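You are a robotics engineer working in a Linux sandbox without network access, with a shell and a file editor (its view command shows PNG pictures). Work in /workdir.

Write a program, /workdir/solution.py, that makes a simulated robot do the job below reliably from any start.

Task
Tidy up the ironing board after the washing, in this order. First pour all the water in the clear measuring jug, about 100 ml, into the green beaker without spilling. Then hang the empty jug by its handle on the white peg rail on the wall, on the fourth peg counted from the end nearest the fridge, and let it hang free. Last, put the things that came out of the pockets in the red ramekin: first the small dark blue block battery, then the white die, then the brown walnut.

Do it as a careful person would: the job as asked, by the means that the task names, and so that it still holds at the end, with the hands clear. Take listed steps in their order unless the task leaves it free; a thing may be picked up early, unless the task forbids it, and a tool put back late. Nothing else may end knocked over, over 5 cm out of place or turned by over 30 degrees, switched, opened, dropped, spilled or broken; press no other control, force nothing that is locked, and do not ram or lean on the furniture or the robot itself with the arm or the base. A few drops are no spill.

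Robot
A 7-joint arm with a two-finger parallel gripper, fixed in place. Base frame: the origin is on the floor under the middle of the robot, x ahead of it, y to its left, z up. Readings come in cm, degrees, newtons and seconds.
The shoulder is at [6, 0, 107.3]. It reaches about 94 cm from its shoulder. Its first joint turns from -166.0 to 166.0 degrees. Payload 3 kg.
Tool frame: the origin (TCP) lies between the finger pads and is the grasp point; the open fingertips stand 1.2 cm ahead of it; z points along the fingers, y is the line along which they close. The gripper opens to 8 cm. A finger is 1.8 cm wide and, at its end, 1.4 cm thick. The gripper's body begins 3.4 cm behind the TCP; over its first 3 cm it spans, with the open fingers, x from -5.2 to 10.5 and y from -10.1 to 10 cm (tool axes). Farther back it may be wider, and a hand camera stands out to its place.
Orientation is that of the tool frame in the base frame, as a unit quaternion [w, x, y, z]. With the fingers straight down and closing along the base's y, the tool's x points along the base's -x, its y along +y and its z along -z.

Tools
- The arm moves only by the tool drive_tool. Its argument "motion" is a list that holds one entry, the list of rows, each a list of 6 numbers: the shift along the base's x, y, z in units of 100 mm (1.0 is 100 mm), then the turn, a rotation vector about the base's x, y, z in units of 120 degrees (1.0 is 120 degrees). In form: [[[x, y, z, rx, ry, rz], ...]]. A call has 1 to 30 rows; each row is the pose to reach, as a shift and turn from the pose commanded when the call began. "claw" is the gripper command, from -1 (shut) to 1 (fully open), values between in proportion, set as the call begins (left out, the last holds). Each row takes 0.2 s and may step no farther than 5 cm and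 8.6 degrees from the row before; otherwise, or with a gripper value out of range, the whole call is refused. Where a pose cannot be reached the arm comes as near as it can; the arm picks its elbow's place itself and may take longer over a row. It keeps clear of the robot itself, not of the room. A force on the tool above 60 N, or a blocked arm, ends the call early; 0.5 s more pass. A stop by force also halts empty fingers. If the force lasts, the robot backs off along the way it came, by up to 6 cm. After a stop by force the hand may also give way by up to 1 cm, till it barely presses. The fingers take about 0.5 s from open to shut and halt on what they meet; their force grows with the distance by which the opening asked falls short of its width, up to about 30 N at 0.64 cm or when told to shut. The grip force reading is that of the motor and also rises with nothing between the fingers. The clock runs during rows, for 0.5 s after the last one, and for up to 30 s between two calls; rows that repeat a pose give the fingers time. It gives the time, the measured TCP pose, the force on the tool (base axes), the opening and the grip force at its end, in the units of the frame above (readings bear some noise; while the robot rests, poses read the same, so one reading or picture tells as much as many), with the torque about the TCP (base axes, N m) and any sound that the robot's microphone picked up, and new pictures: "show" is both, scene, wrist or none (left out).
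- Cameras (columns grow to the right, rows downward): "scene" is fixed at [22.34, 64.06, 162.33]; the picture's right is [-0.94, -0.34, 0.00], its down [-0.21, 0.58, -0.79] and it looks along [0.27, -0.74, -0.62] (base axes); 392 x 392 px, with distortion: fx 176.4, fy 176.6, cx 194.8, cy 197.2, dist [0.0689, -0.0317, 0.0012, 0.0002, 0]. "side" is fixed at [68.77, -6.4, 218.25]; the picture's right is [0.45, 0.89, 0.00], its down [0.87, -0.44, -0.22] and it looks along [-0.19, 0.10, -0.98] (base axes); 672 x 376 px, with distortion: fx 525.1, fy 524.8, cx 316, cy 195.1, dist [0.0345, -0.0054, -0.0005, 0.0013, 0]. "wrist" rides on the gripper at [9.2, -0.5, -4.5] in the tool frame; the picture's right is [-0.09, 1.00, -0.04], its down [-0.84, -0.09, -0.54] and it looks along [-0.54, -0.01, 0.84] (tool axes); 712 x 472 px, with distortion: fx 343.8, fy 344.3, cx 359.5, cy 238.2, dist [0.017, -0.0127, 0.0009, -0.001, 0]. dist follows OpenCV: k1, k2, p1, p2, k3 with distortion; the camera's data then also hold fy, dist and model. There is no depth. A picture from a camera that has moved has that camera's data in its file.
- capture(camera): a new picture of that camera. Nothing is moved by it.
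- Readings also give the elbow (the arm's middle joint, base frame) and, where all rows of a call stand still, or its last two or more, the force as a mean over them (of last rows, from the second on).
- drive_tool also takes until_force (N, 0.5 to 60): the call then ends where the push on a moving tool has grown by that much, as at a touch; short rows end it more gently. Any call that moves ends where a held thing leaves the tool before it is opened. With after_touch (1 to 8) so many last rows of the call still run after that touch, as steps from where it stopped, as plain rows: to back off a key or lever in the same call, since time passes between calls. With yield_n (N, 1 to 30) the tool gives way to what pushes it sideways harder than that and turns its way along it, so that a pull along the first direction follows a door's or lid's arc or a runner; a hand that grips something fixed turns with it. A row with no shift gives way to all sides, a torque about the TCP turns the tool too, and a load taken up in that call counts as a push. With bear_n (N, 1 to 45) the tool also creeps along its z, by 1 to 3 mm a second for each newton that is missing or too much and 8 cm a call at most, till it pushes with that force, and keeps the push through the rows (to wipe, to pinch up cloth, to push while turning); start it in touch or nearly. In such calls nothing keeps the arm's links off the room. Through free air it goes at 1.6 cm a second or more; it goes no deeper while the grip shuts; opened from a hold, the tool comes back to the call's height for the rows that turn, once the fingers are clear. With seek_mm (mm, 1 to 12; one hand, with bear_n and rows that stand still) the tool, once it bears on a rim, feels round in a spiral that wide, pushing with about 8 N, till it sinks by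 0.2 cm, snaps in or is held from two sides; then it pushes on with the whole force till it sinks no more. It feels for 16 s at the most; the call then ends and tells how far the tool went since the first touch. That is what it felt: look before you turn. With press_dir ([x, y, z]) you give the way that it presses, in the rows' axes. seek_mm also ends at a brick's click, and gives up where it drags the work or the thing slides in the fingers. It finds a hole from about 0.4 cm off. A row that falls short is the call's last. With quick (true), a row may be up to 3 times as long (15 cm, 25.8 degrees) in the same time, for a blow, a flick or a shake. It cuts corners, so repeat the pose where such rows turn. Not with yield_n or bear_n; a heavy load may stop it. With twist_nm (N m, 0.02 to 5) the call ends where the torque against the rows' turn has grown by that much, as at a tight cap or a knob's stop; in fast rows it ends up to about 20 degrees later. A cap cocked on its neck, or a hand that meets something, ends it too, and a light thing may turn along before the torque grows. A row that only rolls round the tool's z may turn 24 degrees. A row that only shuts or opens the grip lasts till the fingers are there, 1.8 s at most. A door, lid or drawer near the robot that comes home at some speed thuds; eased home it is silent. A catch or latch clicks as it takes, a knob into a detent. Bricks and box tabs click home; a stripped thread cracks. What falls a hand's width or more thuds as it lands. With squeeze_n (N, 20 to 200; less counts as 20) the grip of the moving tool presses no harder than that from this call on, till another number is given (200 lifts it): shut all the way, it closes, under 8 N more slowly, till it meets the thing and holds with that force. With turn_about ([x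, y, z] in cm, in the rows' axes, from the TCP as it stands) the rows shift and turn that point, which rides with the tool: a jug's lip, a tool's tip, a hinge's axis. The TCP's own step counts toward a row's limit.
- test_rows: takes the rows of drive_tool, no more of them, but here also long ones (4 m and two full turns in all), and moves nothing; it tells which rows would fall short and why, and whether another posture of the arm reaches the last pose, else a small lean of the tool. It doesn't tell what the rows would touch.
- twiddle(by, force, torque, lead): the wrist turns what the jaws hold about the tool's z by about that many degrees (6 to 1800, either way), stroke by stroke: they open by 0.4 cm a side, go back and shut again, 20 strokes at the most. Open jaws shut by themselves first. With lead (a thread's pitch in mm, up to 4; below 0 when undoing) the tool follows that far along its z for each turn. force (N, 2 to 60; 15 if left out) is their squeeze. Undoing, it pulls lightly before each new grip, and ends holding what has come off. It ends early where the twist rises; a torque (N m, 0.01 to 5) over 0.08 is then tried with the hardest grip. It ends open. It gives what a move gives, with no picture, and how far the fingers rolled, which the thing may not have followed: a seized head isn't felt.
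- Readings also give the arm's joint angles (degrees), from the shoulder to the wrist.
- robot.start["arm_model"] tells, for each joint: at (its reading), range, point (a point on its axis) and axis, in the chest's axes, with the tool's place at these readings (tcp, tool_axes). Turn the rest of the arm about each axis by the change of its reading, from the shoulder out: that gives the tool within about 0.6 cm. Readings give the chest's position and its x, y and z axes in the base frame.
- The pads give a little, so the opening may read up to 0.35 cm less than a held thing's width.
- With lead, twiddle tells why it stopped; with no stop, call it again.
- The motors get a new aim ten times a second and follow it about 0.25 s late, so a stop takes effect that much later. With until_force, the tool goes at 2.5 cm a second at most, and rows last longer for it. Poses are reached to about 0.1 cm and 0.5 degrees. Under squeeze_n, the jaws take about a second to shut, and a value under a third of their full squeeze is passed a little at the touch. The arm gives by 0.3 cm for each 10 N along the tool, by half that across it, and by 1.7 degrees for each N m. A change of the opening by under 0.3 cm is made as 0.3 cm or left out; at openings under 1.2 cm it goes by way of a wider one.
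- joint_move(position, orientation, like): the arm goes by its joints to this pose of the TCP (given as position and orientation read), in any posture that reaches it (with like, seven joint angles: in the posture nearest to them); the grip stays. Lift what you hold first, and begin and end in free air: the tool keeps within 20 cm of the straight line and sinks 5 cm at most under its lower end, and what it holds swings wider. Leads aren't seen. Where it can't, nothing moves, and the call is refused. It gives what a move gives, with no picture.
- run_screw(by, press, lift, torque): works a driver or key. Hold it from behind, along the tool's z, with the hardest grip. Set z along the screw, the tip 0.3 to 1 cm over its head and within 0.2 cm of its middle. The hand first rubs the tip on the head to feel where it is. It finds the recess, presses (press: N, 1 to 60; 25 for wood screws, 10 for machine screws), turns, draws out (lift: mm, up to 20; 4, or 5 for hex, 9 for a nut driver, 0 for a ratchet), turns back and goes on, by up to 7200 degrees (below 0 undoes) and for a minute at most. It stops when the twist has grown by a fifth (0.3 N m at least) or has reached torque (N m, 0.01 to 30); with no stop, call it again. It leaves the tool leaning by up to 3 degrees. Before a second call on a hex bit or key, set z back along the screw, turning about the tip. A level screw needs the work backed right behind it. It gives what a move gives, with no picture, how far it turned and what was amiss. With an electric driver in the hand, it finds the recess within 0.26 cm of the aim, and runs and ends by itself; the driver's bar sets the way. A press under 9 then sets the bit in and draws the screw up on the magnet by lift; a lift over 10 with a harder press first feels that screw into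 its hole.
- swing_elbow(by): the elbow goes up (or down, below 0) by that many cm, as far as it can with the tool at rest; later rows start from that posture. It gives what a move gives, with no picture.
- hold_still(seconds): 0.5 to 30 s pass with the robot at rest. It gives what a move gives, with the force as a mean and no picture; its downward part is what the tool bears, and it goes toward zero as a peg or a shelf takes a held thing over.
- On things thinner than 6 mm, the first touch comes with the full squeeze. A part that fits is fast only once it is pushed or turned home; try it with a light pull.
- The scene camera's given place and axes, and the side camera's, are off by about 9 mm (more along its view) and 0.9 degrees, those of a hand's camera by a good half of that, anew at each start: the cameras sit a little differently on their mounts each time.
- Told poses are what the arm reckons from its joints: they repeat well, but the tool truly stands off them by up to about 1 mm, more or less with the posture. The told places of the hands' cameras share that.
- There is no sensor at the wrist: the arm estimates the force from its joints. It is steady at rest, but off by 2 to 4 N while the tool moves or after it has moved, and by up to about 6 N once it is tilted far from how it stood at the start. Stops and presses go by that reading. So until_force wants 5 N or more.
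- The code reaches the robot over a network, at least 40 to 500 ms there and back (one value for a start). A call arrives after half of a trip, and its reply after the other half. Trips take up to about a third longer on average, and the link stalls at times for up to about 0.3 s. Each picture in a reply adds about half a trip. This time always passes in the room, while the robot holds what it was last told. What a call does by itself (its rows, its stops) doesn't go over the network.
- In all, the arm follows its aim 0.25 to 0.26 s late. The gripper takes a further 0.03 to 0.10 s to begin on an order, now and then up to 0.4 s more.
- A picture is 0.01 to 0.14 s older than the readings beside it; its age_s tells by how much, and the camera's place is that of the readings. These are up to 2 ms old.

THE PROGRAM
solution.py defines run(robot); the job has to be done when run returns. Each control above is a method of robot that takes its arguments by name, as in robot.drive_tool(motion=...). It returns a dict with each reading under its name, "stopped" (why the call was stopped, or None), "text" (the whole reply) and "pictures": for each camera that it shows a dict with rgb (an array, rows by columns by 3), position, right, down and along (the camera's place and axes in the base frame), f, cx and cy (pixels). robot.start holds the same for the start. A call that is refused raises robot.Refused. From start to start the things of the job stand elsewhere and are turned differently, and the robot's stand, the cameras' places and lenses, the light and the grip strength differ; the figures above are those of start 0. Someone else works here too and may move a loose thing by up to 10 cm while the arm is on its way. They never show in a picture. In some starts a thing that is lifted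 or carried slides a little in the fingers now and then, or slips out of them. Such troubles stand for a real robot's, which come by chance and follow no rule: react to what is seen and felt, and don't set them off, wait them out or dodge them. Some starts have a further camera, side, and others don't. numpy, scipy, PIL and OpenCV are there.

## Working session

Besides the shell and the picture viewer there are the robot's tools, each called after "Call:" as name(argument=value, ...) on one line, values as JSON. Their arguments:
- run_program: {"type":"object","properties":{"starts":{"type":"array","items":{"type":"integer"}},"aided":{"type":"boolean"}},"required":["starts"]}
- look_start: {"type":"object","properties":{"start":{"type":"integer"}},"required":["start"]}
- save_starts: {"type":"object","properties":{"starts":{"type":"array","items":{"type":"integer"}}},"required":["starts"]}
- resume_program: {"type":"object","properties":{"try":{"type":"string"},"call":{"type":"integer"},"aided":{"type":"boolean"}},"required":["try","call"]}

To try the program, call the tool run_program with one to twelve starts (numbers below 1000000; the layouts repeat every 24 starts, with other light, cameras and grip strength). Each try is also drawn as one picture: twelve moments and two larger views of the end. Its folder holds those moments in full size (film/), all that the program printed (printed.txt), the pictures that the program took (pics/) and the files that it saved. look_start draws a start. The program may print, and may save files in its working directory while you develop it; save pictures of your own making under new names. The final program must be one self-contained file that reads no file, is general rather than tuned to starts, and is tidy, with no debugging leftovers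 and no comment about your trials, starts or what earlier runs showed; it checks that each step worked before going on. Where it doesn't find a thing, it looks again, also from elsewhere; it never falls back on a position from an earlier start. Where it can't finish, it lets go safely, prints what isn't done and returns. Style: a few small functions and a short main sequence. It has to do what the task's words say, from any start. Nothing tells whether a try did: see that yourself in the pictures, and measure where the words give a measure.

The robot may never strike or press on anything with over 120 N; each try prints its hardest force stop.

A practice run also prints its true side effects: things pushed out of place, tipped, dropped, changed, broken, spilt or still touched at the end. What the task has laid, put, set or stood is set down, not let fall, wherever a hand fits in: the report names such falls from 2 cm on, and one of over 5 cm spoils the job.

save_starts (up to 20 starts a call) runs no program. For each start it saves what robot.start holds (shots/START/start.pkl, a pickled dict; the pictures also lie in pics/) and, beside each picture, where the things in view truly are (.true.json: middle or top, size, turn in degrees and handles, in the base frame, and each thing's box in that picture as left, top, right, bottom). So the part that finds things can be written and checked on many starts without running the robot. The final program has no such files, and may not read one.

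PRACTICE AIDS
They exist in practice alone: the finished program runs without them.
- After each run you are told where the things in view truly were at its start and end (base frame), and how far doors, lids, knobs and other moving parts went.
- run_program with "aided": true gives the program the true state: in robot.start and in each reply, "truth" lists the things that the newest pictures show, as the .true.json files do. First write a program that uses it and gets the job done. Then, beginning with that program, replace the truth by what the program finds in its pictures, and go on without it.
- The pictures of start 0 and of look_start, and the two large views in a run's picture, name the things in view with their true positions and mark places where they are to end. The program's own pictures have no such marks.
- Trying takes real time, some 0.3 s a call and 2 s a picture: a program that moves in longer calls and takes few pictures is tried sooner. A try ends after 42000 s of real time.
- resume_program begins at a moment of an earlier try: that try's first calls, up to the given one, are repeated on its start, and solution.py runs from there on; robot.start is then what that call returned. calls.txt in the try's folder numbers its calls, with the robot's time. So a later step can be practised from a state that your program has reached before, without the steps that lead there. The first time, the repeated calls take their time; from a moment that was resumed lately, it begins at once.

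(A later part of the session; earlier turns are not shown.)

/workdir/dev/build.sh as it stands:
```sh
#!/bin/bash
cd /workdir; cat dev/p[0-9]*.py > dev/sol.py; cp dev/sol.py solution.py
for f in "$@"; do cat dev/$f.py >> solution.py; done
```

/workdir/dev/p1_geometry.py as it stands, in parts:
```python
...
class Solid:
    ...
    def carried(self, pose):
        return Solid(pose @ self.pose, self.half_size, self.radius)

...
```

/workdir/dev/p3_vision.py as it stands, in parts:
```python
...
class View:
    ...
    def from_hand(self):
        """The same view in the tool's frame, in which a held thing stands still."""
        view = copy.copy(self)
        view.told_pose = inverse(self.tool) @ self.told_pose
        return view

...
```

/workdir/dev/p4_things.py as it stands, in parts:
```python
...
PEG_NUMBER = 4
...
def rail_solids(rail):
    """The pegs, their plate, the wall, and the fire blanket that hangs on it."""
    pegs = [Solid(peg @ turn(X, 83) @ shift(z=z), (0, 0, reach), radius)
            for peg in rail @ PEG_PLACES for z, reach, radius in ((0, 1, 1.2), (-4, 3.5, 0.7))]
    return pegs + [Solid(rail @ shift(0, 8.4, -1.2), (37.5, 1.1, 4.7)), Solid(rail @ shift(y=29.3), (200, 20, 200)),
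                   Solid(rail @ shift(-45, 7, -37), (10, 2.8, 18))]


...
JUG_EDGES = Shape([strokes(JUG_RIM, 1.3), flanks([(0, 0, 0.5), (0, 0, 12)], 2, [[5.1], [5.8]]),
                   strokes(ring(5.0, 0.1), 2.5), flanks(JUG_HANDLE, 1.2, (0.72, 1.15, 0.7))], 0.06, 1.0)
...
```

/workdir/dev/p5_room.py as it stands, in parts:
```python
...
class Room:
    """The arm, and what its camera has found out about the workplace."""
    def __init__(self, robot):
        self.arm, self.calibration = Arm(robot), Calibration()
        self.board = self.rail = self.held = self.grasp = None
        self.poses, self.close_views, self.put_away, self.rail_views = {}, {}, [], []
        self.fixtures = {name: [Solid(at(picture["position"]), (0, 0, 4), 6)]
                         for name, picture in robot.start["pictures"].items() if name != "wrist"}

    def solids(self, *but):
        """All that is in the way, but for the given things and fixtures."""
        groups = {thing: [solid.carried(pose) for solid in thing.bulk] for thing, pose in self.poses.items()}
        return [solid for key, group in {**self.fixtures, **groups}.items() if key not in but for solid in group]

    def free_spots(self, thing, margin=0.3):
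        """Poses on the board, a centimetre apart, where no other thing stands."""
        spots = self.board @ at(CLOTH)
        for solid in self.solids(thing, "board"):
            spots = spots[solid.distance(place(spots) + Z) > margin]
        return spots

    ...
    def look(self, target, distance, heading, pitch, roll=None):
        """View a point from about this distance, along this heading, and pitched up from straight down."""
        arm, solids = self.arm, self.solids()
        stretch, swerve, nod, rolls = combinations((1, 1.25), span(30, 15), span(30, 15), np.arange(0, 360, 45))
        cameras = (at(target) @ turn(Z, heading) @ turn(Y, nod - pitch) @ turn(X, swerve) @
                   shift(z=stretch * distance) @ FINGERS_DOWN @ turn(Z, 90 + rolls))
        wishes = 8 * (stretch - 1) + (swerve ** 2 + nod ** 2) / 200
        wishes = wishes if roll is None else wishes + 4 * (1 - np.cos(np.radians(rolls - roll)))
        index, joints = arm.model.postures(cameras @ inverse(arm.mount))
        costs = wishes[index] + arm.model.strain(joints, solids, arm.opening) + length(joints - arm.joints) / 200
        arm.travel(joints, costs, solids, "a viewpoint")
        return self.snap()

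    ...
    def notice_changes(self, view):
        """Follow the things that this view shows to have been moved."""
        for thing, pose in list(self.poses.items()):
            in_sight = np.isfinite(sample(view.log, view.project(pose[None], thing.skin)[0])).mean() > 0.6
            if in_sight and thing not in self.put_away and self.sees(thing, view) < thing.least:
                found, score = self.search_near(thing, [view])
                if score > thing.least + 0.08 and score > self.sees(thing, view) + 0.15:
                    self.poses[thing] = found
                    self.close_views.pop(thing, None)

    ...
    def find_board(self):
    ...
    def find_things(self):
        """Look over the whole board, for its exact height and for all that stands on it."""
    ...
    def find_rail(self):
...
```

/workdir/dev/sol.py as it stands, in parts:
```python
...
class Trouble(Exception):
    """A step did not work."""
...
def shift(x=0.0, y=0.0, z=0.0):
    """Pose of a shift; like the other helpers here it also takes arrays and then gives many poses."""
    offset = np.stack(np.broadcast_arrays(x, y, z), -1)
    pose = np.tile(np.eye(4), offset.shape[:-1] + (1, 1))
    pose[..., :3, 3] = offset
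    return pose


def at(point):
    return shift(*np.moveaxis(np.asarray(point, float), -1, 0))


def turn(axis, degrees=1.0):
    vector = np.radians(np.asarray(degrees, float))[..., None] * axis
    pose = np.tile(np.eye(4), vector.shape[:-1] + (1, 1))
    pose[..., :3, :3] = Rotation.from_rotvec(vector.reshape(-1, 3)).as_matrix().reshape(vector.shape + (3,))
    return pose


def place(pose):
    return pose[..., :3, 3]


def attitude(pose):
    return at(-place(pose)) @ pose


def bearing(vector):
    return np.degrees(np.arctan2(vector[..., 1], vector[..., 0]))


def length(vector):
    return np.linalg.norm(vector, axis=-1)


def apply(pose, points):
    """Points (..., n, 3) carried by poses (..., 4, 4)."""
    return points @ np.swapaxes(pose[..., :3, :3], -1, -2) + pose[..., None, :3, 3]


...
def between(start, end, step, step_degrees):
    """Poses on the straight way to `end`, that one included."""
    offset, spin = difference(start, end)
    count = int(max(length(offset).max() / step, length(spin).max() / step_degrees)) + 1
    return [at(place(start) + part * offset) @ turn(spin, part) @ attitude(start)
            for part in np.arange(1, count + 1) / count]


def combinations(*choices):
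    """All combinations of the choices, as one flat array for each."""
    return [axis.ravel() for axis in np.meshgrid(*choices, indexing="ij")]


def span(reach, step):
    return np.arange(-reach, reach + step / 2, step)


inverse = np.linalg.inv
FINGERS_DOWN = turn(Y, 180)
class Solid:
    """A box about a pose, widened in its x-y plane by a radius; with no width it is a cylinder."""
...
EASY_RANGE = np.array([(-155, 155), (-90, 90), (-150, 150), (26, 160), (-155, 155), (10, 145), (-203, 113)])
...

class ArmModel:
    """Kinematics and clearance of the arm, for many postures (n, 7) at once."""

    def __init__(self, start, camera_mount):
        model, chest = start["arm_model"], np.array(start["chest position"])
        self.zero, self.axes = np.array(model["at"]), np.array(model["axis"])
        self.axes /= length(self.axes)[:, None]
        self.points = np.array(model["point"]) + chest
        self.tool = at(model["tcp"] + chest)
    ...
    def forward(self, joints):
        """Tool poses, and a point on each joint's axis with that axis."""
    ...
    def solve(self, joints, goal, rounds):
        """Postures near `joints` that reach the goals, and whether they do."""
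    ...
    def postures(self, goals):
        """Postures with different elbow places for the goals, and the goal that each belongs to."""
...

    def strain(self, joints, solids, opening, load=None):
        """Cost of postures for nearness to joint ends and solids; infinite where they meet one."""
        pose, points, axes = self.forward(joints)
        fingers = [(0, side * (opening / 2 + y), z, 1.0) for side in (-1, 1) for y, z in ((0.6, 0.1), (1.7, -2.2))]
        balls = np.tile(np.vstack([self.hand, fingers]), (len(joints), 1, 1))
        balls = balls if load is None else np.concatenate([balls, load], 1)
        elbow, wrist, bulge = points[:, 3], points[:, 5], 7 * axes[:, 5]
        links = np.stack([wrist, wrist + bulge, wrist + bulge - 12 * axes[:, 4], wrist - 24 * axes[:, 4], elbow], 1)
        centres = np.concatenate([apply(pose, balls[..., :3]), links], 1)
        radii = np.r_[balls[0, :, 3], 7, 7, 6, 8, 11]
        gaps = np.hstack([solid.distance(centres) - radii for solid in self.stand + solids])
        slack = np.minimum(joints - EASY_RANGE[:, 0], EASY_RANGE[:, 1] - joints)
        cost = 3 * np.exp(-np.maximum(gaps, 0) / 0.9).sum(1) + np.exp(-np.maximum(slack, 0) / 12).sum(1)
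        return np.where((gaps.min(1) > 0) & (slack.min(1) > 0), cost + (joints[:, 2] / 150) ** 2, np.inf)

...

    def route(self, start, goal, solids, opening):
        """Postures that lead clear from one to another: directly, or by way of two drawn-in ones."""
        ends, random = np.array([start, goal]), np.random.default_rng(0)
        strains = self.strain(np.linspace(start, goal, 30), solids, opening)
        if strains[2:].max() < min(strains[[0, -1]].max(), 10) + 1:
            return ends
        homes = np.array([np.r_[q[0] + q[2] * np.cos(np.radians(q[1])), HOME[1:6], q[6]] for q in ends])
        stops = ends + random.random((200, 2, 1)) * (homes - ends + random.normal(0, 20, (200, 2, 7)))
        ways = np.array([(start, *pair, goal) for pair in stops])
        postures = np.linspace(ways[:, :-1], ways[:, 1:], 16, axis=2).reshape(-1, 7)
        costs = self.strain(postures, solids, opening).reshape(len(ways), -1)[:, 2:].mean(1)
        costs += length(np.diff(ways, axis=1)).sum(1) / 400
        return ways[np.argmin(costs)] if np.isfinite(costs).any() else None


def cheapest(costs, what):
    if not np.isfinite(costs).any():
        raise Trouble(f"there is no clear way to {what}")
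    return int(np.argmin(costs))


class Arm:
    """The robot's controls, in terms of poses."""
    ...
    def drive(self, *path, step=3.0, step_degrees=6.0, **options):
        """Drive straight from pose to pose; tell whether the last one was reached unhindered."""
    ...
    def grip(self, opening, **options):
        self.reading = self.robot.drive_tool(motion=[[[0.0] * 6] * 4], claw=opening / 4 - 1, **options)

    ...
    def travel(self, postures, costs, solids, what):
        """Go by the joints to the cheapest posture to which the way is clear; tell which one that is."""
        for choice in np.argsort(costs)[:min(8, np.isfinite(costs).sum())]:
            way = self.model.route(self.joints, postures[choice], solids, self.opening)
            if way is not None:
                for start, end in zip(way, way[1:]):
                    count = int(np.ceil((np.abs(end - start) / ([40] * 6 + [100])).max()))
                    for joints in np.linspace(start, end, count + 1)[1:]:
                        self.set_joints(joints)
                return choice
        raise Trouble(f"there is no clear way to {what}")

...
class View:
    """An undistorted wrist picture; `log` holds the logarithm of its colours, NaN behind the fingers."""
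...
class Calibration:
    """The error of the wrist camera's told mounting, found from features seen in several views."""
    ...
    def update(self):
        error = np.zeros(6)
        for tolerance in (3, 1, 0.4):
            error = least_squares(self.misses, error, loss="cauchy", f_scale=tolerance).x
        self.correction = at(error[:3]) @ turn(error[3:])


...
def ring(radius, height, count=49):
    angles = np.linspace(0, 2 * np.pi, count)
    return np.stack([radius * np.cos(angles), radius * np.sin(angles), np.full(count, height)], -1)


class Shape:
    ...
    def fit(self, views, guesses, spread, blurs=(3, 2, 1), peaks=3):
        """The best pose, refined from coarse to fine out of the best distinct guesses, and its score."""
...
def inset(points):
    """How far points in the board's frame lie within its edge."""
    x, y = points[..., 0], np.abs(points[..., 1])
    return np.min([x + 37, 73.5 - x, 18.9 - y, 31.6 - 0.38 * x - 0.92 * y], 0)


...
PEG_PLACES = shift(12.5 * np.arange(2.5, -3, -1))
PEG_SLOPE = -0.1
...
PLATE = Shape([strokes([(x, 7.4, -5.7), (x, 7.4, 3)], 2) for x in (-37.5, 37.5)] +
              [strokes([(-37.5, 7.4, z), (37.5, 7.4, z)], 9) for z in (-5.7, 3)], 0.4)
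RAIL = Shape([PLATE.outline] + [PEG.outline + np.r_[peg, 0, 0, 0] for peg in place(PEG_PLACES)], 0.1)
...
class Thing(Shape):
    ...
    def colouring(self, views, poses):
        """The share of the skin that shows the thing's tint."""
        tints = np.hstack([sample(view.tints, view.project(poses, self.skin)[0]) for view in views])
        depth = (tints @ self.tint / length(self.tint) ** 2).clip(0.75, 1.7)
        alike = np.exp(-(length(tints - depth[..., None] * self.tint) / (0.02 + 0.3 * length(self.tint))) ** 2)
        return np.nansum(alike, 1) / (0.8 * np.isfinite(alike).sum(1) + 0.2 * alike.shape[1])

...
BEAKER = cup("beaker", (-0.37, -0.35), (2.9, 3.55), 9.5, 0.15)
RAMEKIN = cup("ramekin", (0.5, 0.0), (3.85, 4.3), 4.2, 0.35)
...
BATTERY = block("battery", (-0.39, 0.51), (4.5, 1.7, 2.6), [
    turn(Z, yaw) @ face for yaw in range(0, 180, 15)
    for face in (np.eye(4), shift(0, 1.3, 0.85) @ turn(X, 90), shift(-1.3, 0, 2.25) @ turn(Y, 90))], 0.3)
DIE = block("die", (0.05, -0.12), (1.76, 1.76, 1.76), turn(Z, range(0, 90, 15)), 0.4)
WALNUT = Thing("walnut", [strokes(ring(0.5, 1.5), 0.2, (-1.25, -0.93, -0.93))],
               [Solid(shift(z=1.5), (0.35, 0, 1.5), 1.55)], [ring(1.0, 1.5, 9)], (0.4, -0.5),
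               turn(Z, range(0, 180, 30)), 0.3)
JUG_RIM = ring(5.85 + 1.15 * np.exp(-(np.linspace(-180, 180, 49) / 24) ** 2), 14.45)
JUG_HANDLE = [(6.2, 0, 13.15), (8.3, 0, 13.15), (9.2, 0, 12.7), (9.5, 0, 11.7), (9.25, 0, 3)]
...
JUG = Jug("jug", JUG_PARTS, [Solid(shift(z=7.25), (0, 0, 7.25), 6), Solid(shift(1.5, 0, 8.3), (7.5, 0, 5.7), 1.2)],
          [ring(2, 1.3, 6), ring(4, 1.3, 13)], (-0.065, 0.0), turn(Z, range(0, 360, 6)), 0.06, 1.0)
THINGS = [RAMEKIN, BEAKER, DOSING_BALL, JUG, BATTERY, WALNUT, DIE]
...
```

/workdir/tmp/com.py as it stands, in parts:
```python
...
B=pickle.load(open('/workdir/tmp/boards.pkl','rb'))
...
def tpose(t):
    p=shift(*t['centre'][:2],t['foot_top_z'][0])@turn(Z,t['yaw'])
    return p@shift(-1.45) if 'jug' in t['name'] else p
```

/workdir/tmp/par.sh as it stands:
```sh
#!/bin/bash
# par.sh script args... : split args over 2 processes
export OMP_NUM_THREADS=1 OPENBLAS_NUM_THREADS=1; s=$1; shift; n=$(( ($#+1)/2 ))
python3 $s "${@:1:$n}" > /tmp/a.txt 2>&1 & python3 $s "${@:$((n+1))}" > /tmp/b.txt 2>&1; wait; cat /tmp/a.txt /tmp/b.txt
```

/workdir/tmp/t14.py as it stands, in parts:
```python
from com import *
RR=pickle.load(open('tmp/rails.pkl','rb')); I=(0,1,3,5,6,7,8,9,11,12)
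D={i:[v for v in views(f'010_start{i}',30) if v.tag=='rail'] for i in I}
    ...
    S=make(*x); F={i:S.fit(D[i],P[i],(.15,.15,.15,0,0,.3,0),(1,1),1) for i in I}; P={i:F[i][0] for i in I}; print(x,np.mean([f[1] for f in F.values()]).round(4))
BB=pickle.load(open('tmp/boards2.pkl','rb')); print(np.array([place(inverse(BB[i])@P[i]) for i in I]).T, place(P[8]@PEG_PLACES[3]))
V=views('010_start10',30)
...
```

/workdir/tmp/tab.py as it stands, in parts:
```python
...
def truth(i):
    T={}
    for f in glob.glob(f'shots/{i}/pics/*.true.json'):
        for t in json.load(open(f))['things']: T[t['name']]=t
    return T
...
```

```bash
cd /workdir && python3 - <<'EOF'
s=open('dev/p2_arm.py').read()
a=s.index("    def strain(self"); b=s.index("    def route(self")
s=s[:a]+'''    def strain(self, joints, solids, tip):
        """Cost of postures for nearness to joint ends and solids; infinite where they meet one.

        `tip` are the balls that cover the fingers and what they hold.
        """
        pose, points, axes = self.forward(joints)
        elbow, wrist, bulge = points[:, 3], points[:, 5], 7 * axes[:, 5]
        links = np.stack([wrist, wrist + bulge, wrist + bulge - 12 * axes[:, 4], wrist - 24 * axes[:, 4], elbow], 1)
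        centres = np.concatenate([links, apply(pose, self.hand[:, :3]), apply(pose, tip[..., :3])], 1)
        radii = np.r_[7, 7, 6, 8, 11, self.hand[:, 3], tip[0, :, 3]]
        gaps = np.min([solid.distance(centres) for solid in self.stand + solids], 0) - radii
        slack = np.minimum(joints - EASY_RANGE[:, 0], EASY_RANGE[:, 1] - joints)
        cost = 3 * length(np.exp(-np.maximum(gaps, 0) / (0.8 + radii / 5))) + np.exp(-np.maximum(slack, 0) / 12).sum(1)
        return np.where((gaps.min(1) > 0) & (slack.min(1) > 0), cost + (joints[:, 2] / 150) ** 2, np.inf)

    def trace(self, costs, joints, path, solids, tip):
        """Costs with those of driving along paths (a list of pose arrays) added, and the postures at the end."""
        costs, joints, worst = costs.copy(), joints.copy(), np.zeros(len(joints))
        for start, end in zip([self.forward(joints)[0], *path], path):
            for goal in between(start, end, 4, 12):
                live = np.isfinite(costs + worst)
                if live.any():
                    moved, reached = self.solve(joints[live], goal[live], 3)
                    step = np.abs(moved - joints[live]).max(1)
                    worst[live] = np.maximum(worst[live], self.strain(moved, solids, tip[live]))
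                    costs[live] += np.where(reached & (step < 35), step / 400, np.inf)
                    joints[live] = moved
        return costs + worst, joints

'''+s[b:]
s=s.replace("def route(self, start, goal, solids, opening)","def route(self, start, goal, solids, tip)").replace("30), solids, opening)","30), solids, tip)").replace("self.strain(postures, solids, opening)","self.strain(postures, solids, tip)").replace("solids, self.opening)","solids, fingers(self.opening))")
s=s.replace('''class ArmModel:''','''def fingers(openings):
    """Balls that cover the fingers, for each of the openings."""
    return np.array([[(0, side * (opening / 2 + y), z, 1.0) for side in (-1, 1) for y, z in ((0.6, 0.1), (1.7, -2.2))]
                     for opening in np.atleast_1d(openings)])


class ArmModel:''')
open('dev/p2_arm.py','w').write(s)
s=open('dev/p5_room.py').read()
s=s.replace("arm.model.strain(joints, solids, arm.opening) + length(joints - arm.joints) / 200\n        arm.travel(joints, costs, solids,","arm.model.strain(joints, solids, fingers(arm.opening))\n        arm.travel(joints, costs + length(joints - arm.joints) / 200, solids,")
s=s.replace("thing not in self.put_away and self.sees","thing not in [self.held, *self.put_away] and self.sees")
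s=s.replace("self.board = self.rail = self.held = self.grasp = None","self.board = self.rail = self.held = self.grasp = self.held_width = None")
open('dev/p5_room.py','w').write(s)
EOF
cat > dev/p6_hands.py <<'EOF'
# ---------------------------------------------------------------- taking, carrying and setting down
# A grasp is the tool's pose in a thing's frame. A way is a list of poses of the carried thing; "ways" are
# many of them side by side, as a list of pose arrays.

HOVER = shift(z=-7)
JUG_WALL = 0.45


def hull(thing):
    """Balls (x, y, z, radius) on the outside of a thing."""
    if thing is JUG:
        points = np.vstack([ring(5, 0.3, 9), JUG_RIM[::4], JUG_HANDLE, [(9.6, 0, 7)]])
        return np.vstack([np.c_[points, np.full(len(points), 0.4)], (0, 0, 5.3, 5.4), (0, 0, 9, 5.6)])
    body, sides = thing.bulk[0], np.delete(np.stack(combinations(*[(-1, 0, 1)] * 3), -1), 13, 0)
    points = sides / length(sides)[:, None] if body.radius else sides
    return np.c_[apply(body.pose, points * (body.half_size + body.radius * (X + Y))), np.full(26, 0.2)]


def rim_grasps(leans):
    """Grasps of the jug's wall on either side, leaning toward the handle, with the camera on the upper side."""
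    side, lean = combinations((-1, 1), leans)
    grasps = (shift(0, 5.82 * side, 13.1) @ turn(X, -3.4 * side) @ turn(Y, lean) @ FINGERS_DOWN @
              turn(Z, 180 * (lean < 0)))
    return grasps, np.full(len(side), JUG_WALL), np.full(len(side), 3.5), np.abs(lean - leans[0]) / 20


def pinches(thing, pose):
    """Grasps of a small thing from above: with its widths there, the play around it, and their costs."""
    points = apply(attitude(pose), hull(thing)[:, :3] - place(thing.middle))
    level_axis = pose[:3, np.argmin(np.abs(pose[2, :2]))]
    yaw, lean, sideways, along, play = combinations(np.arange(0, 360, 30 if thing is WALNUT else 90), span(36, 12),
                                                    span(12, 12), span(0.9 * (thing is BATTERY), 0.9), (1.0, 2.2))
    headings = turn(Z, bearing(level_axis) + yaw)
    widths, height = np.ptp(points @ headings[:, :3, 1].T, axis=0), np.ptp(points[:, 2])
    tips = 0.7 if thing is WALNUT else max(0.6, height - 1.4)
    tools = (at(place(pose @ thing.middle)) @ headings @ shift(along, 0, tips + 0.8 - height / 2) @
             turn(Y, lean) @ turn(X, sideways) @ shift(z=0.4 + np.abs(sideways) / 40) @ FINGERS_DOWN)
    costs = np.abs(lean) / 30 + np.abs(sideways) / 10 + np.abs(along) + 1 / play + (widths - widths.min())
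    return inverse(pose) @ tools, widths, play, costs


def rate_grasps(room, thing, poses, choices, onward):
    """For a thing at any of the poses: postures above its grasps, their costs, and their pose and grasp."""
    model, (grasps, widths, plays, costs) = room.arm.model, choices
    pose, grasp = combinations(np.arange(len(poses)), np.arange(len(grasps)))
    tools = poses[pose] @ grasps[grasp]
    index, above = model.postures(tools @ HOVER)
    pose, grasp = pose[index], grasp[index]
    costs = costs[grasp] + model.strain(above, room.solids(thing), fingers(8)) / 4
    costs, down = model.trace(costs, above, [tools[index]], room.solids(thing), fingers((widths + plays)[grasp]))
    live = np.isfinite(costs)
    if onward and live.any():
        costs[live] += rate_ways(room, thing, down[live], grasps[grasp[live]], *onward(room)).min(1).clip(max=50)
    return above, costs, pose, grasp


def rise(tools, goals):
    """The tool poses, straight up or down at the goals' height."""
    return at((place(goals) - place(tools)) * Z) @ tools


def rate_ways(room, thing, joints, grasps, ways, endings, costs, but=()):
    """Costs (grasps, ways) of carrying a thing. On `endings` it may touch, and the hand may touch what is in `but`."""
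    model = room.arm.model
    grasp, way = combinations(np.arange(len(grasps)), np.arange(len(costs)))
    ways, endings = ([poses[way] @ grasps[grasp] for poses in part] for part in (ways, endings))
    tip, load = fingers(np.full(len(way), 3.0)), np.tile(hull(thing), (len(way), 1, 1))
    load[..., :3] = apply(inverse(grasps)[grasp], load[..., :3])
    costs, joints = model.trace(costs[way], joints[grasp], [rise(model.forward(joints)[0][grasp], ways[0]), *ways],
                                room.solids(thing), np.concatenate([tip, load], 1))
    return model.trace(costs, joints, endings, room.solids(thing, *but), tip)[0].reshape(len(grasps), -1)


def choose_way(room, what, ways, endings, *more):
    """The best of the ways for the held thing, and its ending."""
    best = cheapest(rate_ways(room, room.held, room.arm.joints[None], room.grasp[None], ways, endings, *more)[0], what)
    return [poses[best] for poses in ways], [poses[best] for poses in endings]


def take(room, thing, onward=None, leans=None):
    """Grasp a thing so that it can go on to the ways that `onward` gives, and lift it a little."""
    arm = room.arm
    for _ in range(4):
        pose = room.locate(thing)
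        grasps, widths, plays, _ = choices = rim_grasps(leans) if thing is JUG else pinches(thing, pose)
        above, costs, _, grasp = rate_grasps(room, thing, pose[None], choices, onward)
        best = grasp[arm.travel(above, costs + length(above - arm.joints) / 600, room.solids(), f"the {thing.name}")]
        arm.grip(widths[best] + plays[best])
        if room.still_there(thing):
            break
    else:
        raise Trouble(f"the {thing.name} is not where it was seen")
    room.close_views.pop(thing)
    arm.go(pose @ grasps[best], step=1, until_force=10)
    arm.grip(0)
    if abs(arm.opening - widths[best]) > 0.25 + widths[best] / 5:
        raise Trouble(f"the fingers missed the {thing.name}")
    room.held, room.grasp, room.held_width = thing, grasps[best], arm.opening
    arm.go(shift(z=2.5) @ arm.pose, step=0.7)
    check_grip(room)


def holding(room):
    return room.held and room.arm.opening > 0.5 * room.held_width


def check_grip(room):
    """Look up: follow what was moved, and see how the held thing sits in the fingers now."""
    if not holding(room):
        raise Trouble(f"the {room.held.name} slipped out of the fingers")
    view = room.snap()
    if room.held is JUG:
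        x, z, spin = combinations(span(0.9, 0.3), span(0.9, 0.3), span(16, 2))
        pose, _ = JUG_EDGES.fit([view.from_hand()], shift(x, 0, z) @ turn(Y, spin) @ inverse(room.grasp),
                                (0.15, 0.03, 0.15, 1, 1, 1, 0), (3, 3, 1.5), pivot=shift())
        room.grasp = inverse(pose)


def carry(room, way, **pace):
    """Carry the held thing up to the height at which a way begins, and along it."""
    tools = [pose @ room.grasp for pose in way]
    room.arm.go(rise(room.arm.pose, tools[0]), *tools, **{"step": 2, "step_degrees": 4, **pace})


def lower(room, pose):
    """Ease the held thing down to a pose, or till it touches just short of it."""
    room.arm.drive(pose @ room.grasp, step=0.5, until_force=7)
    if not holding(room) or length(place(room.arm.pose) - place(pose @ room.grasp)) > 1.2:
        raise Trouble(f"the {room.held.name} did not get down to its place")


def let_go(room, play):
    room.poses[room.held], room.held = room.arm.pose @ inverse(room.grasp), None
    room.arm.grip(room.held_width + play)


def set_down(room, onward=None, leans=None):
    """Stand the held thing on a free spot; the jug so that it can go on from there to the ways of `onward`."""
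    thing, reach = room.held, 8 if room.held is JUG else 6
    spots = room.free_spots(thing, reach)
    spots = spots[inset(place(inverse(room.board) @ spots)) > reach]
    yaw, spot, height = combinations(np.arange(0, 360, 30), np.linspace(0, len(spots) - 1, 40).astype(int), (4, 13))
    poses = at(place(spots[spot]) + (room.poses[thing][2, 3] - room.board[2, 3]) * Z)
    poses = poses @ turn(Z, yaw) @ attitude(room.poses[thing])
    ways = [shift(z=height) @ poses, shift(z=3) @ poses]
    costs = rate_ways(room, thing, room.arm.joints[None], room.grasp[None], ways, [poses], height / 20)[0]
    few = (np.argsort(costs.reshape(12, -1))[:, :6] + np.arange(12)[:, None] * len(costs) // 12).ravel()
    if onward:
        _, more, pose, _ = rate_grasps(room, thing, poses[few], rim_grasps(leans), onward)
        few, costs = few[pose], costs[few[pose]] + more
    best = few[cheapest(costs if onward else costs[few], f"set the {thing.name} down")]
    carry(room, [poses[best] for poses in ways])
    check_grip(room)
    lower(room, shift(z=-0.2) @ poses[best])
    let_go(room, 3)
    room.poses[thing] = poses[best]
    room.arm.go(room.arm.pose @ HOVER, step=1.5)
    room.arm.grip(8)


EOF
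cat > dev/p7_job.py <<'EOF'
# ---------------------------------------------------------------- pouring

JUG_LIP = np.array([-7.2, 0, 14.5])
POUR_LEANS = (30, 15)
HANG_LEANS = (-30,)


def pouring_ways(room):
    """Ways to tip the jug over the beaker: from any side, coming in low or high."""
    heading, height = combinations(np.arange(0, 360, 15), (9, 17.5))
    mouth = at(place(room.poses[BEAKER] @ BEAKER.middle @ BEAKER.middle)) @ turn(Z, heading)
    poses = [mouth @ shift(back, 0, above) @ turn(Y, -tilt) @ at(-JUG_LIP) for tilt, back, above in
             ((0, 6, height), (30, 3.5, 3 + height / 3), (60, 0.8, 2.4), (75, 0.6, 1.4), (100, 0.4, 1.4))]
    return poses[:3], poses[3:], height / 20


def pour(room):
    room.locate(BEAKER)
    take(room, JUG, pouring_ways, POUR_LEANS)
    way, tipping = approach(room, BEAKER, pouring_ways)
    room.arm.go(*[pose @ room.grasp for pose in way[-1:] + tipping], step=0.3, step_degrees=0.6)
    room.arm.rest(3)
    room.arm.go(*[pose @ room.grasp for pose in way[::-1]], step=2, step_degrees=4)
    set_down(room, hanging_ways, HANG_LEANS)
    pose = room.locate(JUG)
    if JUG.colouring(room.close_views[JUG], pose[None])[0] > 0.5:
        raise Trouble("there is still water in the jug")


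def approach(room, vessel, ways):
    """Carry the held thing along the best way to a vessel, and anew if that is no longer there."""
    for _ in range(4):
        seen = room.poses[vessel]
        way, ending = choose_way(room, f"the {vessel.name}", *ways(room))
        carry(room, way)
        check_grip(room)
        if room.poses[vessel] is seen:
            return way, ending
        room.arm.go(*[pose @ room.grasp for pose in way[::-1]], step=2, step_degrees=4)
    raise Trouble(f"the {vessel.name} is not where it was seen")


# ---------------------------------------------------------------- hanging

HANDLE_GAP = np.array([7.25, 0, 10.2])
HANDLE_CROOK = np.array([8.0, 0, 11.6])


def hanging_ways(room):
    """Ways to pass the handle over the peg's knob and rest it on the peg, and for the hand to leave.

    The jug is tipped as it will hang, with its mouth to either side and turned a little from the wall.
    """
    side, tilt, outward = combinations((-1, 1), (55, 61), (10, 16))
    tipped = turn(Z, 90 + side * (90 - outward)) @ turn(Y, -tilt)
    peg = room.rail @ PEG_PLACES[PEG_NUMBER - 1]
    before, near, through, seated = (
        peg @ shift(0, depth, PEG_SLOPE * depth) @ tipped @ at(-point)
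        for depth, point in ((-11, HANDLE_GAP), (-4, HANDLE_GAP), (2, HANDLE_GAP), (2, HANDLE_CROOK)))
    below = peg @ shift(0, -15, -24) @ tipped @ turn(Y, tilt) @ at(-HANDLE_GAP)
    drawn = seated @ at(place(turn(Y, HANG_LEANS[0]) @ shift(z=5)))
    return [below, before], [near, through, seated, drawn, at(-10 * peg[:3, 1]) @ drawn], np.zeros(len(side))


def hang(room):
    arm = room.arm
    room.rail, _ = RAIL.fit(room.rail_views, room.rail, (0.2, 0.2, 0.2, 0, 0, 0.3, 0.005), (1, 1))
    take(room, JUG, hanging_ways, HANG_LEANS)
    way, (near, through, seated, *leaving) = choose_way(room, "the peg", *hanging_ways(room))
    carry(room, way + [near])
    for _ in range(3):
        check_grip(room)
        arm.go(near @ room.grasp, step=0.5, step_degrees=2)
        if arm.drive(through @ room.grasp, step=0.4, until_force=9):
            break
        arm.go(near @ room.grasp, step=1)
    else:
        arm.go(*[pose @ room.grasp for pose in way[::-1]], step=2, step_degrees=4)
        raise Trouble("the handle does not go over the peg")
    lower(room, seated)
    let_go(room, 2.5)
    arm.go(*[pose @ room.grasp for pose in leaving], step=1)
    arm.grip(8)
    room.put_away.append(JUG)
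    heading, middle = bearing(room.rail[:3, 1]), place(seated @ JUG.middle)
    views = [room.look(middle, 32, heading + swing, 70) for swing in (-25, 25)]


# ---------------------------------------------------------------- filling the ramekin

RAMEKIN_FLOOR = 0.6
FINGER_BACK = [(0, 1.2), (1.4, 1.2), (1.5, 0), (1.75, -0.5), (2, -1), (2.3, -1.6), (2.6, -2.2), (5, -3.2)]
RELEASE_PLAY = 0.7


def contents(room):
    return [thing for thing in room.put_away if thing is not JUG]


def ground(room, points):
    """Below points: the height of the ramekin or of what is in it, and how wide its floor is free there."""
    foot = place(room.poses[RAMEKIN])
    radius = length((points - foot)[..., :2])
    height, free = foot[2] + np.interp(radius, (3.25, 3.85), (RAMEKIN_FLOOR, 4.4)), 3.6 - radius
    for thing in contents(room):
        body = thing.bulk[0].carried(room.poses[thing])
        distance = body.distance(points * (X + Y) + place(body.pose) * Z)
        top = 2 * place(body.pose)[2] - foot[2] - RAMEKIN_FLOOR + 0.2
        height, free = np.maximum(height, np.where(distance < 0.1, top, 0)), np.minimum(free, distance)
    return height, free


def stowing_ways(room):
    """Ways to bring the held thing deep into the ramekin, where it leaves the most room for the next."""
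    thing, foot = room.held, place(room.poses[RAMEKIN])
    body, was = thing.bulk[0], room.poses[thing] @ thing.middle
    leans = np.vstack([0 * Z, ring(12, 0, 9)[1:], ring(24, 0, 13)[1:]])
    tools = (turn(leans)[:, None] @ turn(Z, np.arange(0, 360, 15)) @ FINGERS_DOWN).reshape(-1, 4, 4)
    spins = attitude(tools @ inverse(room.grasp)) @ inverse(thing.middle)
    hand = [(x, side * ((room.held_width + RELEASE_PLAY) / 2 + y), z)
            for x in (-0.9, 0.9) for side in (-1, 1) for y, z in FINGER_BACK]
    points = apply(spins, np.vstack([hull(thing)[:, :3], apply(room.grasp, np.array(hand))]))
    spots = np.stack(combinations(span(2.4, 0.3), span(2.4, 0.3), 0), -1)
    spots = foot + spots[length(spots) < 2.45]
    heights = np.stack([(ground(room, spot + points)[0] - points[..., 2]).max(1) for spot in spots], 1)
    falls = heights - RAMEKIN_FLOOR - place(was)[2]
    around = (spots[None] - spots[:, None]).reshape(-1, 3)
    left = np.array([np.minimum(body.carried(spin).distance(around).reshape(len(spots), -1),
                                ground(room, spots)[1]).max(1) for spin in spins])
    costs = 0.7 * falls + 6 * np.maximum(falls - 1.3, 0) - 4 * left * (thing is not POCKET_THINGS[-1])
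    spot = costs.argmin(1)
    tilts = np.degrees(np.arccos((spins @ inverse(was))[:, 2, 2].clip(-1, 1)))
    heights, costs = heights[np.arange(len(spot)), spot], costs.min(1) + tilts / (12 if thing is BATTERY else 50)
    poses = at(spots[spot] * (X + Y)) @ shift(z=heights) @ spins
    pose, height = combinations(np.arange(len(poses)), (9, 14, 20))
    ways = [shift(z=foot[2] + z - heights[pose]) @ poses[pose] for z in (height, 8)]
    return ways, [poses[pose]], costs[pose] + height / 20, [RAMEKIN, *contents(room)]


def stow(room, thing):
    room.locate(RAMEKIN)
    take(room, thing)
    rest = place(room.poses[thing] @ thing.middle)[2] + RAMEKIN_FLOOR
    way, (pose,) = approach(room, RAMEKIN, stowing_ways)
    lower(room, pose)
    let_go(room, RELEASE_PLAY)
    room.poses[thing] = shift(z=rest - place(pose @ thing.middle)[2]) @ pose
    room.put_away.append(thing)
    room.arm.go(way[-1] @ room.grasp, step=1)
    room.arm.grip(8)
    room.snap()


# ---------------------------------------------------------------- the job

POCKET_THINGS = [BATTERY, DIE, WALNUT]


def survey(room):
    room.find_board()
    room.find_things()
    room.find_rail()


def run(robot):
    room = Room(robot)
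    survey(room)
    pour(room)
    hang(room)
    for thing in POCKET_THINGS:
        stow(room, thing)
EOF
dev/build.sh
cat > tmp/t15.py <<'EOF'
# board and rail poses of all 24 layouts from the start pictures + truth, for the mock
from com import *
from tab import truth
BB=pickle.load(open('tmp/boards2.pkl','rb')); RR=pickle.load(open('tmp/rails.pkl','rb')); out={}
for i in range(24):
    a,x,y,z=B[i]; b=BB.get(i,shift(x,y,z)@turn(Z,a)@shift(5.3,-16.2)); b[2,3]=z
    if i in RR: r=RR[i]@np.diag([1/length(RR[i][:3,0])]*3+[1])
    else:
        V=[View(p,shift(0,0,900),8,Calibration()) for j in (i,i+24) if j<40 for n,p in start(j)['pictures'].items() if n!='wrist']
        r,s=PLATE.fit(V,b@shift(*combinations(np.arange(-25,50,1),np.arange(15,32,1),span(2,1)+56)),(1,1,.5,0,0,0,0),(1.5,1.5,1),4)
        q=place(inverse(b)@r); print(i,q,s.round(2),len(V)); r=b@shift(q[0],max(q[1],15.9),55.9)
    out[i]=(b,r)
pickle.dump(out,open('tmp/layouts.pkl','wb'))
EOF
python3 tmp/t15.py
cat > tmp/mock.py <<'EOF'
"""kinematic mock: plans only. args: layout[+24*k for randomly moved things]"""
from com import *
import sol
from tab import truth
LAY=pickle.load(open('/workdir/tmp/layouts.pkl','rb'))
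class Mock:
    class Refused(Exception): pass
    def __init__(s,i): s.start=start(i); s.arm=Arm(s); s.q=s.arm.joints; s.w=8.; s.t=0; s.width=0
    def read(s):
        p=s.arm.model.forward(s.q[None])[0][0]
        return {'position':place(p),'orientation':np.roll(Rotation.from_matrix(p[:3,:3]).as_quat(),1),'joint angles':s.q,'grip_width':s.w,'stopped':None,'t':s.t,'text':'','force':[0,0,0]}
    def joint_move(s,position,orientation,like): s.q=np.array(like); s.t+=2; return s.read()
    def hold_still(s,seconds): s.t+=seconds; return s.read()
    def drive_tool(s,motion,claw=None,**k):
        p=s.arm.model.forward(s.q[None])[0][0]; s.t+=.8+.2*len(motion[0])
        for r in np.array(motion[0]): s.q=s.arm.model.solve(s.q[None],(at(place(p)+10*r[:3])@turn(120*r[3:])@attitude(p))[None],3)[0][0]
        if claw is not None:
            s.w=4*claw+4
            if claw==-1:
                th=min(s.true,key=lambda t:length(place(s.true[t]@t.middle)-place(p)))
                s.w=.45 if p[2,3]>s.z+10 else np.ptp(apply(inverse(p)@s.room.poses[th],hull(th)[:,:3])[:,1])-.2
        return s.read()
class MRoom(Room):
    def __init__(s,robot): super().__init__(robot); robot.room=s; s.m=robot
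    def snap(s): return None
    def still_there(s,t): return True
    def locate(s,t):
        if t not in s.close_views:
            c=place(s.poses[t]@t.middle); s.look(c,30,bearing(c)+60,25); s.close_views[t]=[]
        return s.poses[t]
def go(n):
    i=n%24; m=Mock(i); b,r=LAY[i]; T={k.split()[-1]:tpose(t) for k,t in truth(i).items()}; T['ball']=b@shift(33,6); m.z=b[2,3]
    room=MRoom(m); room.board,room.rail=b,r; room.fixtures.update(board=[Solid(b@shift(12,0,-3),(62,19,3))],wall=rail_solids(r))
    m.true=room.poses={t:T[t.name.split()[-1]] for t in THINGS}; rg=np.random.default_rng(n); out=[]
    for t in [t for t in THINGS if n>=24 and rg.random()<.4]:
        for _ in range(99):
            p=shift(*rg.uniform(-8,8,2))@room.poses[t]@turn(Z,rg.uniform(-15,15)); h=apply(p,hull(t)[:,:3]); c=apply(p,ring(t.bulk[0].radius+.01,1))
            if inset(apply(inverse(b),c)).min()>1 and min(s.distance(np.vstack([h,c])).min() for s in room.solids(t,'board'))>1: room.poses[t]=p; break
    def ch(c,w): k=CH(c,w); out.append(f"{w.split()[-1][:4]} {c[k]:.1f}"); return k
    sol.cheapest=ch; tr=room.arm.travel
    def travel(p,c,s,w):
        k=tr(p,c,s,w)
        if 'view' not in w: out.append(f"[{w.split()[-1][:3]} {c[k]:.1f}]")
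        return k
    room.arm.travel=travel
    def lg(room,play):
        if room.held is not JUG:
            was=room.poses[room.held]@room.held.middle; p=room.arm.pose@inverse(room.grasp)@room.held.middle
            out.append(f"(r{length((place(p)-place(room.poses[RAMEKIN]))[:2]):.1f} f{p[2,3]-was[2,3]-.6:.1f} t{np.degrees(np.arccos(min(1,(p@inverse(was))[2,2]))):.0f})")
        LG(room,play)
    sol.let_go=lg; t=time.time()
    try:
        pour(room); hang(room)
        for th in POCKET_THINGS: stow(room,th)
    except Trouble as e: out.append('!! '+str(e))
    print(n,*out,f"{m.t:.0f}s cpu{time.time()-t:.0f}",flush=True)
CH,LG=sol.cheapest,sol.let_go
for f in 'check_grip check_hanging check_stowed check_empty'.split(): setattr(sol,f,lambda *a:None)
JUG.colouring=lambda *a:[0]; RAIL.fit=lambda v,p,*a:(p,1)
if __name__=='__main__':
    for i in map(int,sys.argv[1:]): go(i)
EOF
tmp/par.sh tmp/mock.py 0 8 9 1
```

```text
13 [25.26 13.9  56.11] 0.49 4
14 [15.38 15.95 54.87] 0.46 4
15 [13.39 21.14 53.45] 0.45 4
16 [ 0.81 14.46 57.07] 0.53 2
17 [-2.02 15.89 56.34] 0.46 2
18 [-1.74 16.41 54.44] 0.48 2
19 [17.87 15.75 58.01] 0.55 2
20 [ 5.44 15.22 58.05] 0.37 2
21 [11.3  19.55 59.43] 0.48 2
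22 [25.16 16.83 53.53] 0.37 2
23 [-5.68 15.54 56.61] 0.43 2
0 [jug 51.9] !! there is no clear way to the beaker 20s cpu0
8 [jug 4.4] beak 3.9 down 6.3 [jug 3.9] peg 2.5 [bat 2.7] rame -4.6 (r0.9 f0.9 t3) [die 3.0] rame -1.8 (r1.1 f1.2 t12) [wal 2.8] rame 7.7 (r0.9 f2.0 t24) 212s cpu17
9 [jug 7.3] beak 3.8 down 6.0 [jug 3.8] peg 2.3 [bat 2.4] rame -2.4 (r1.2 f1.2 t24) [die 3.6] rame 3.1 (r1.5 f1.7 t32) [wal 2.6] rame 10.3 (r0.7 f2.3 t24) 196s cpu13
1 !! there is no clear way to a viewpoint 0s cpu4
```

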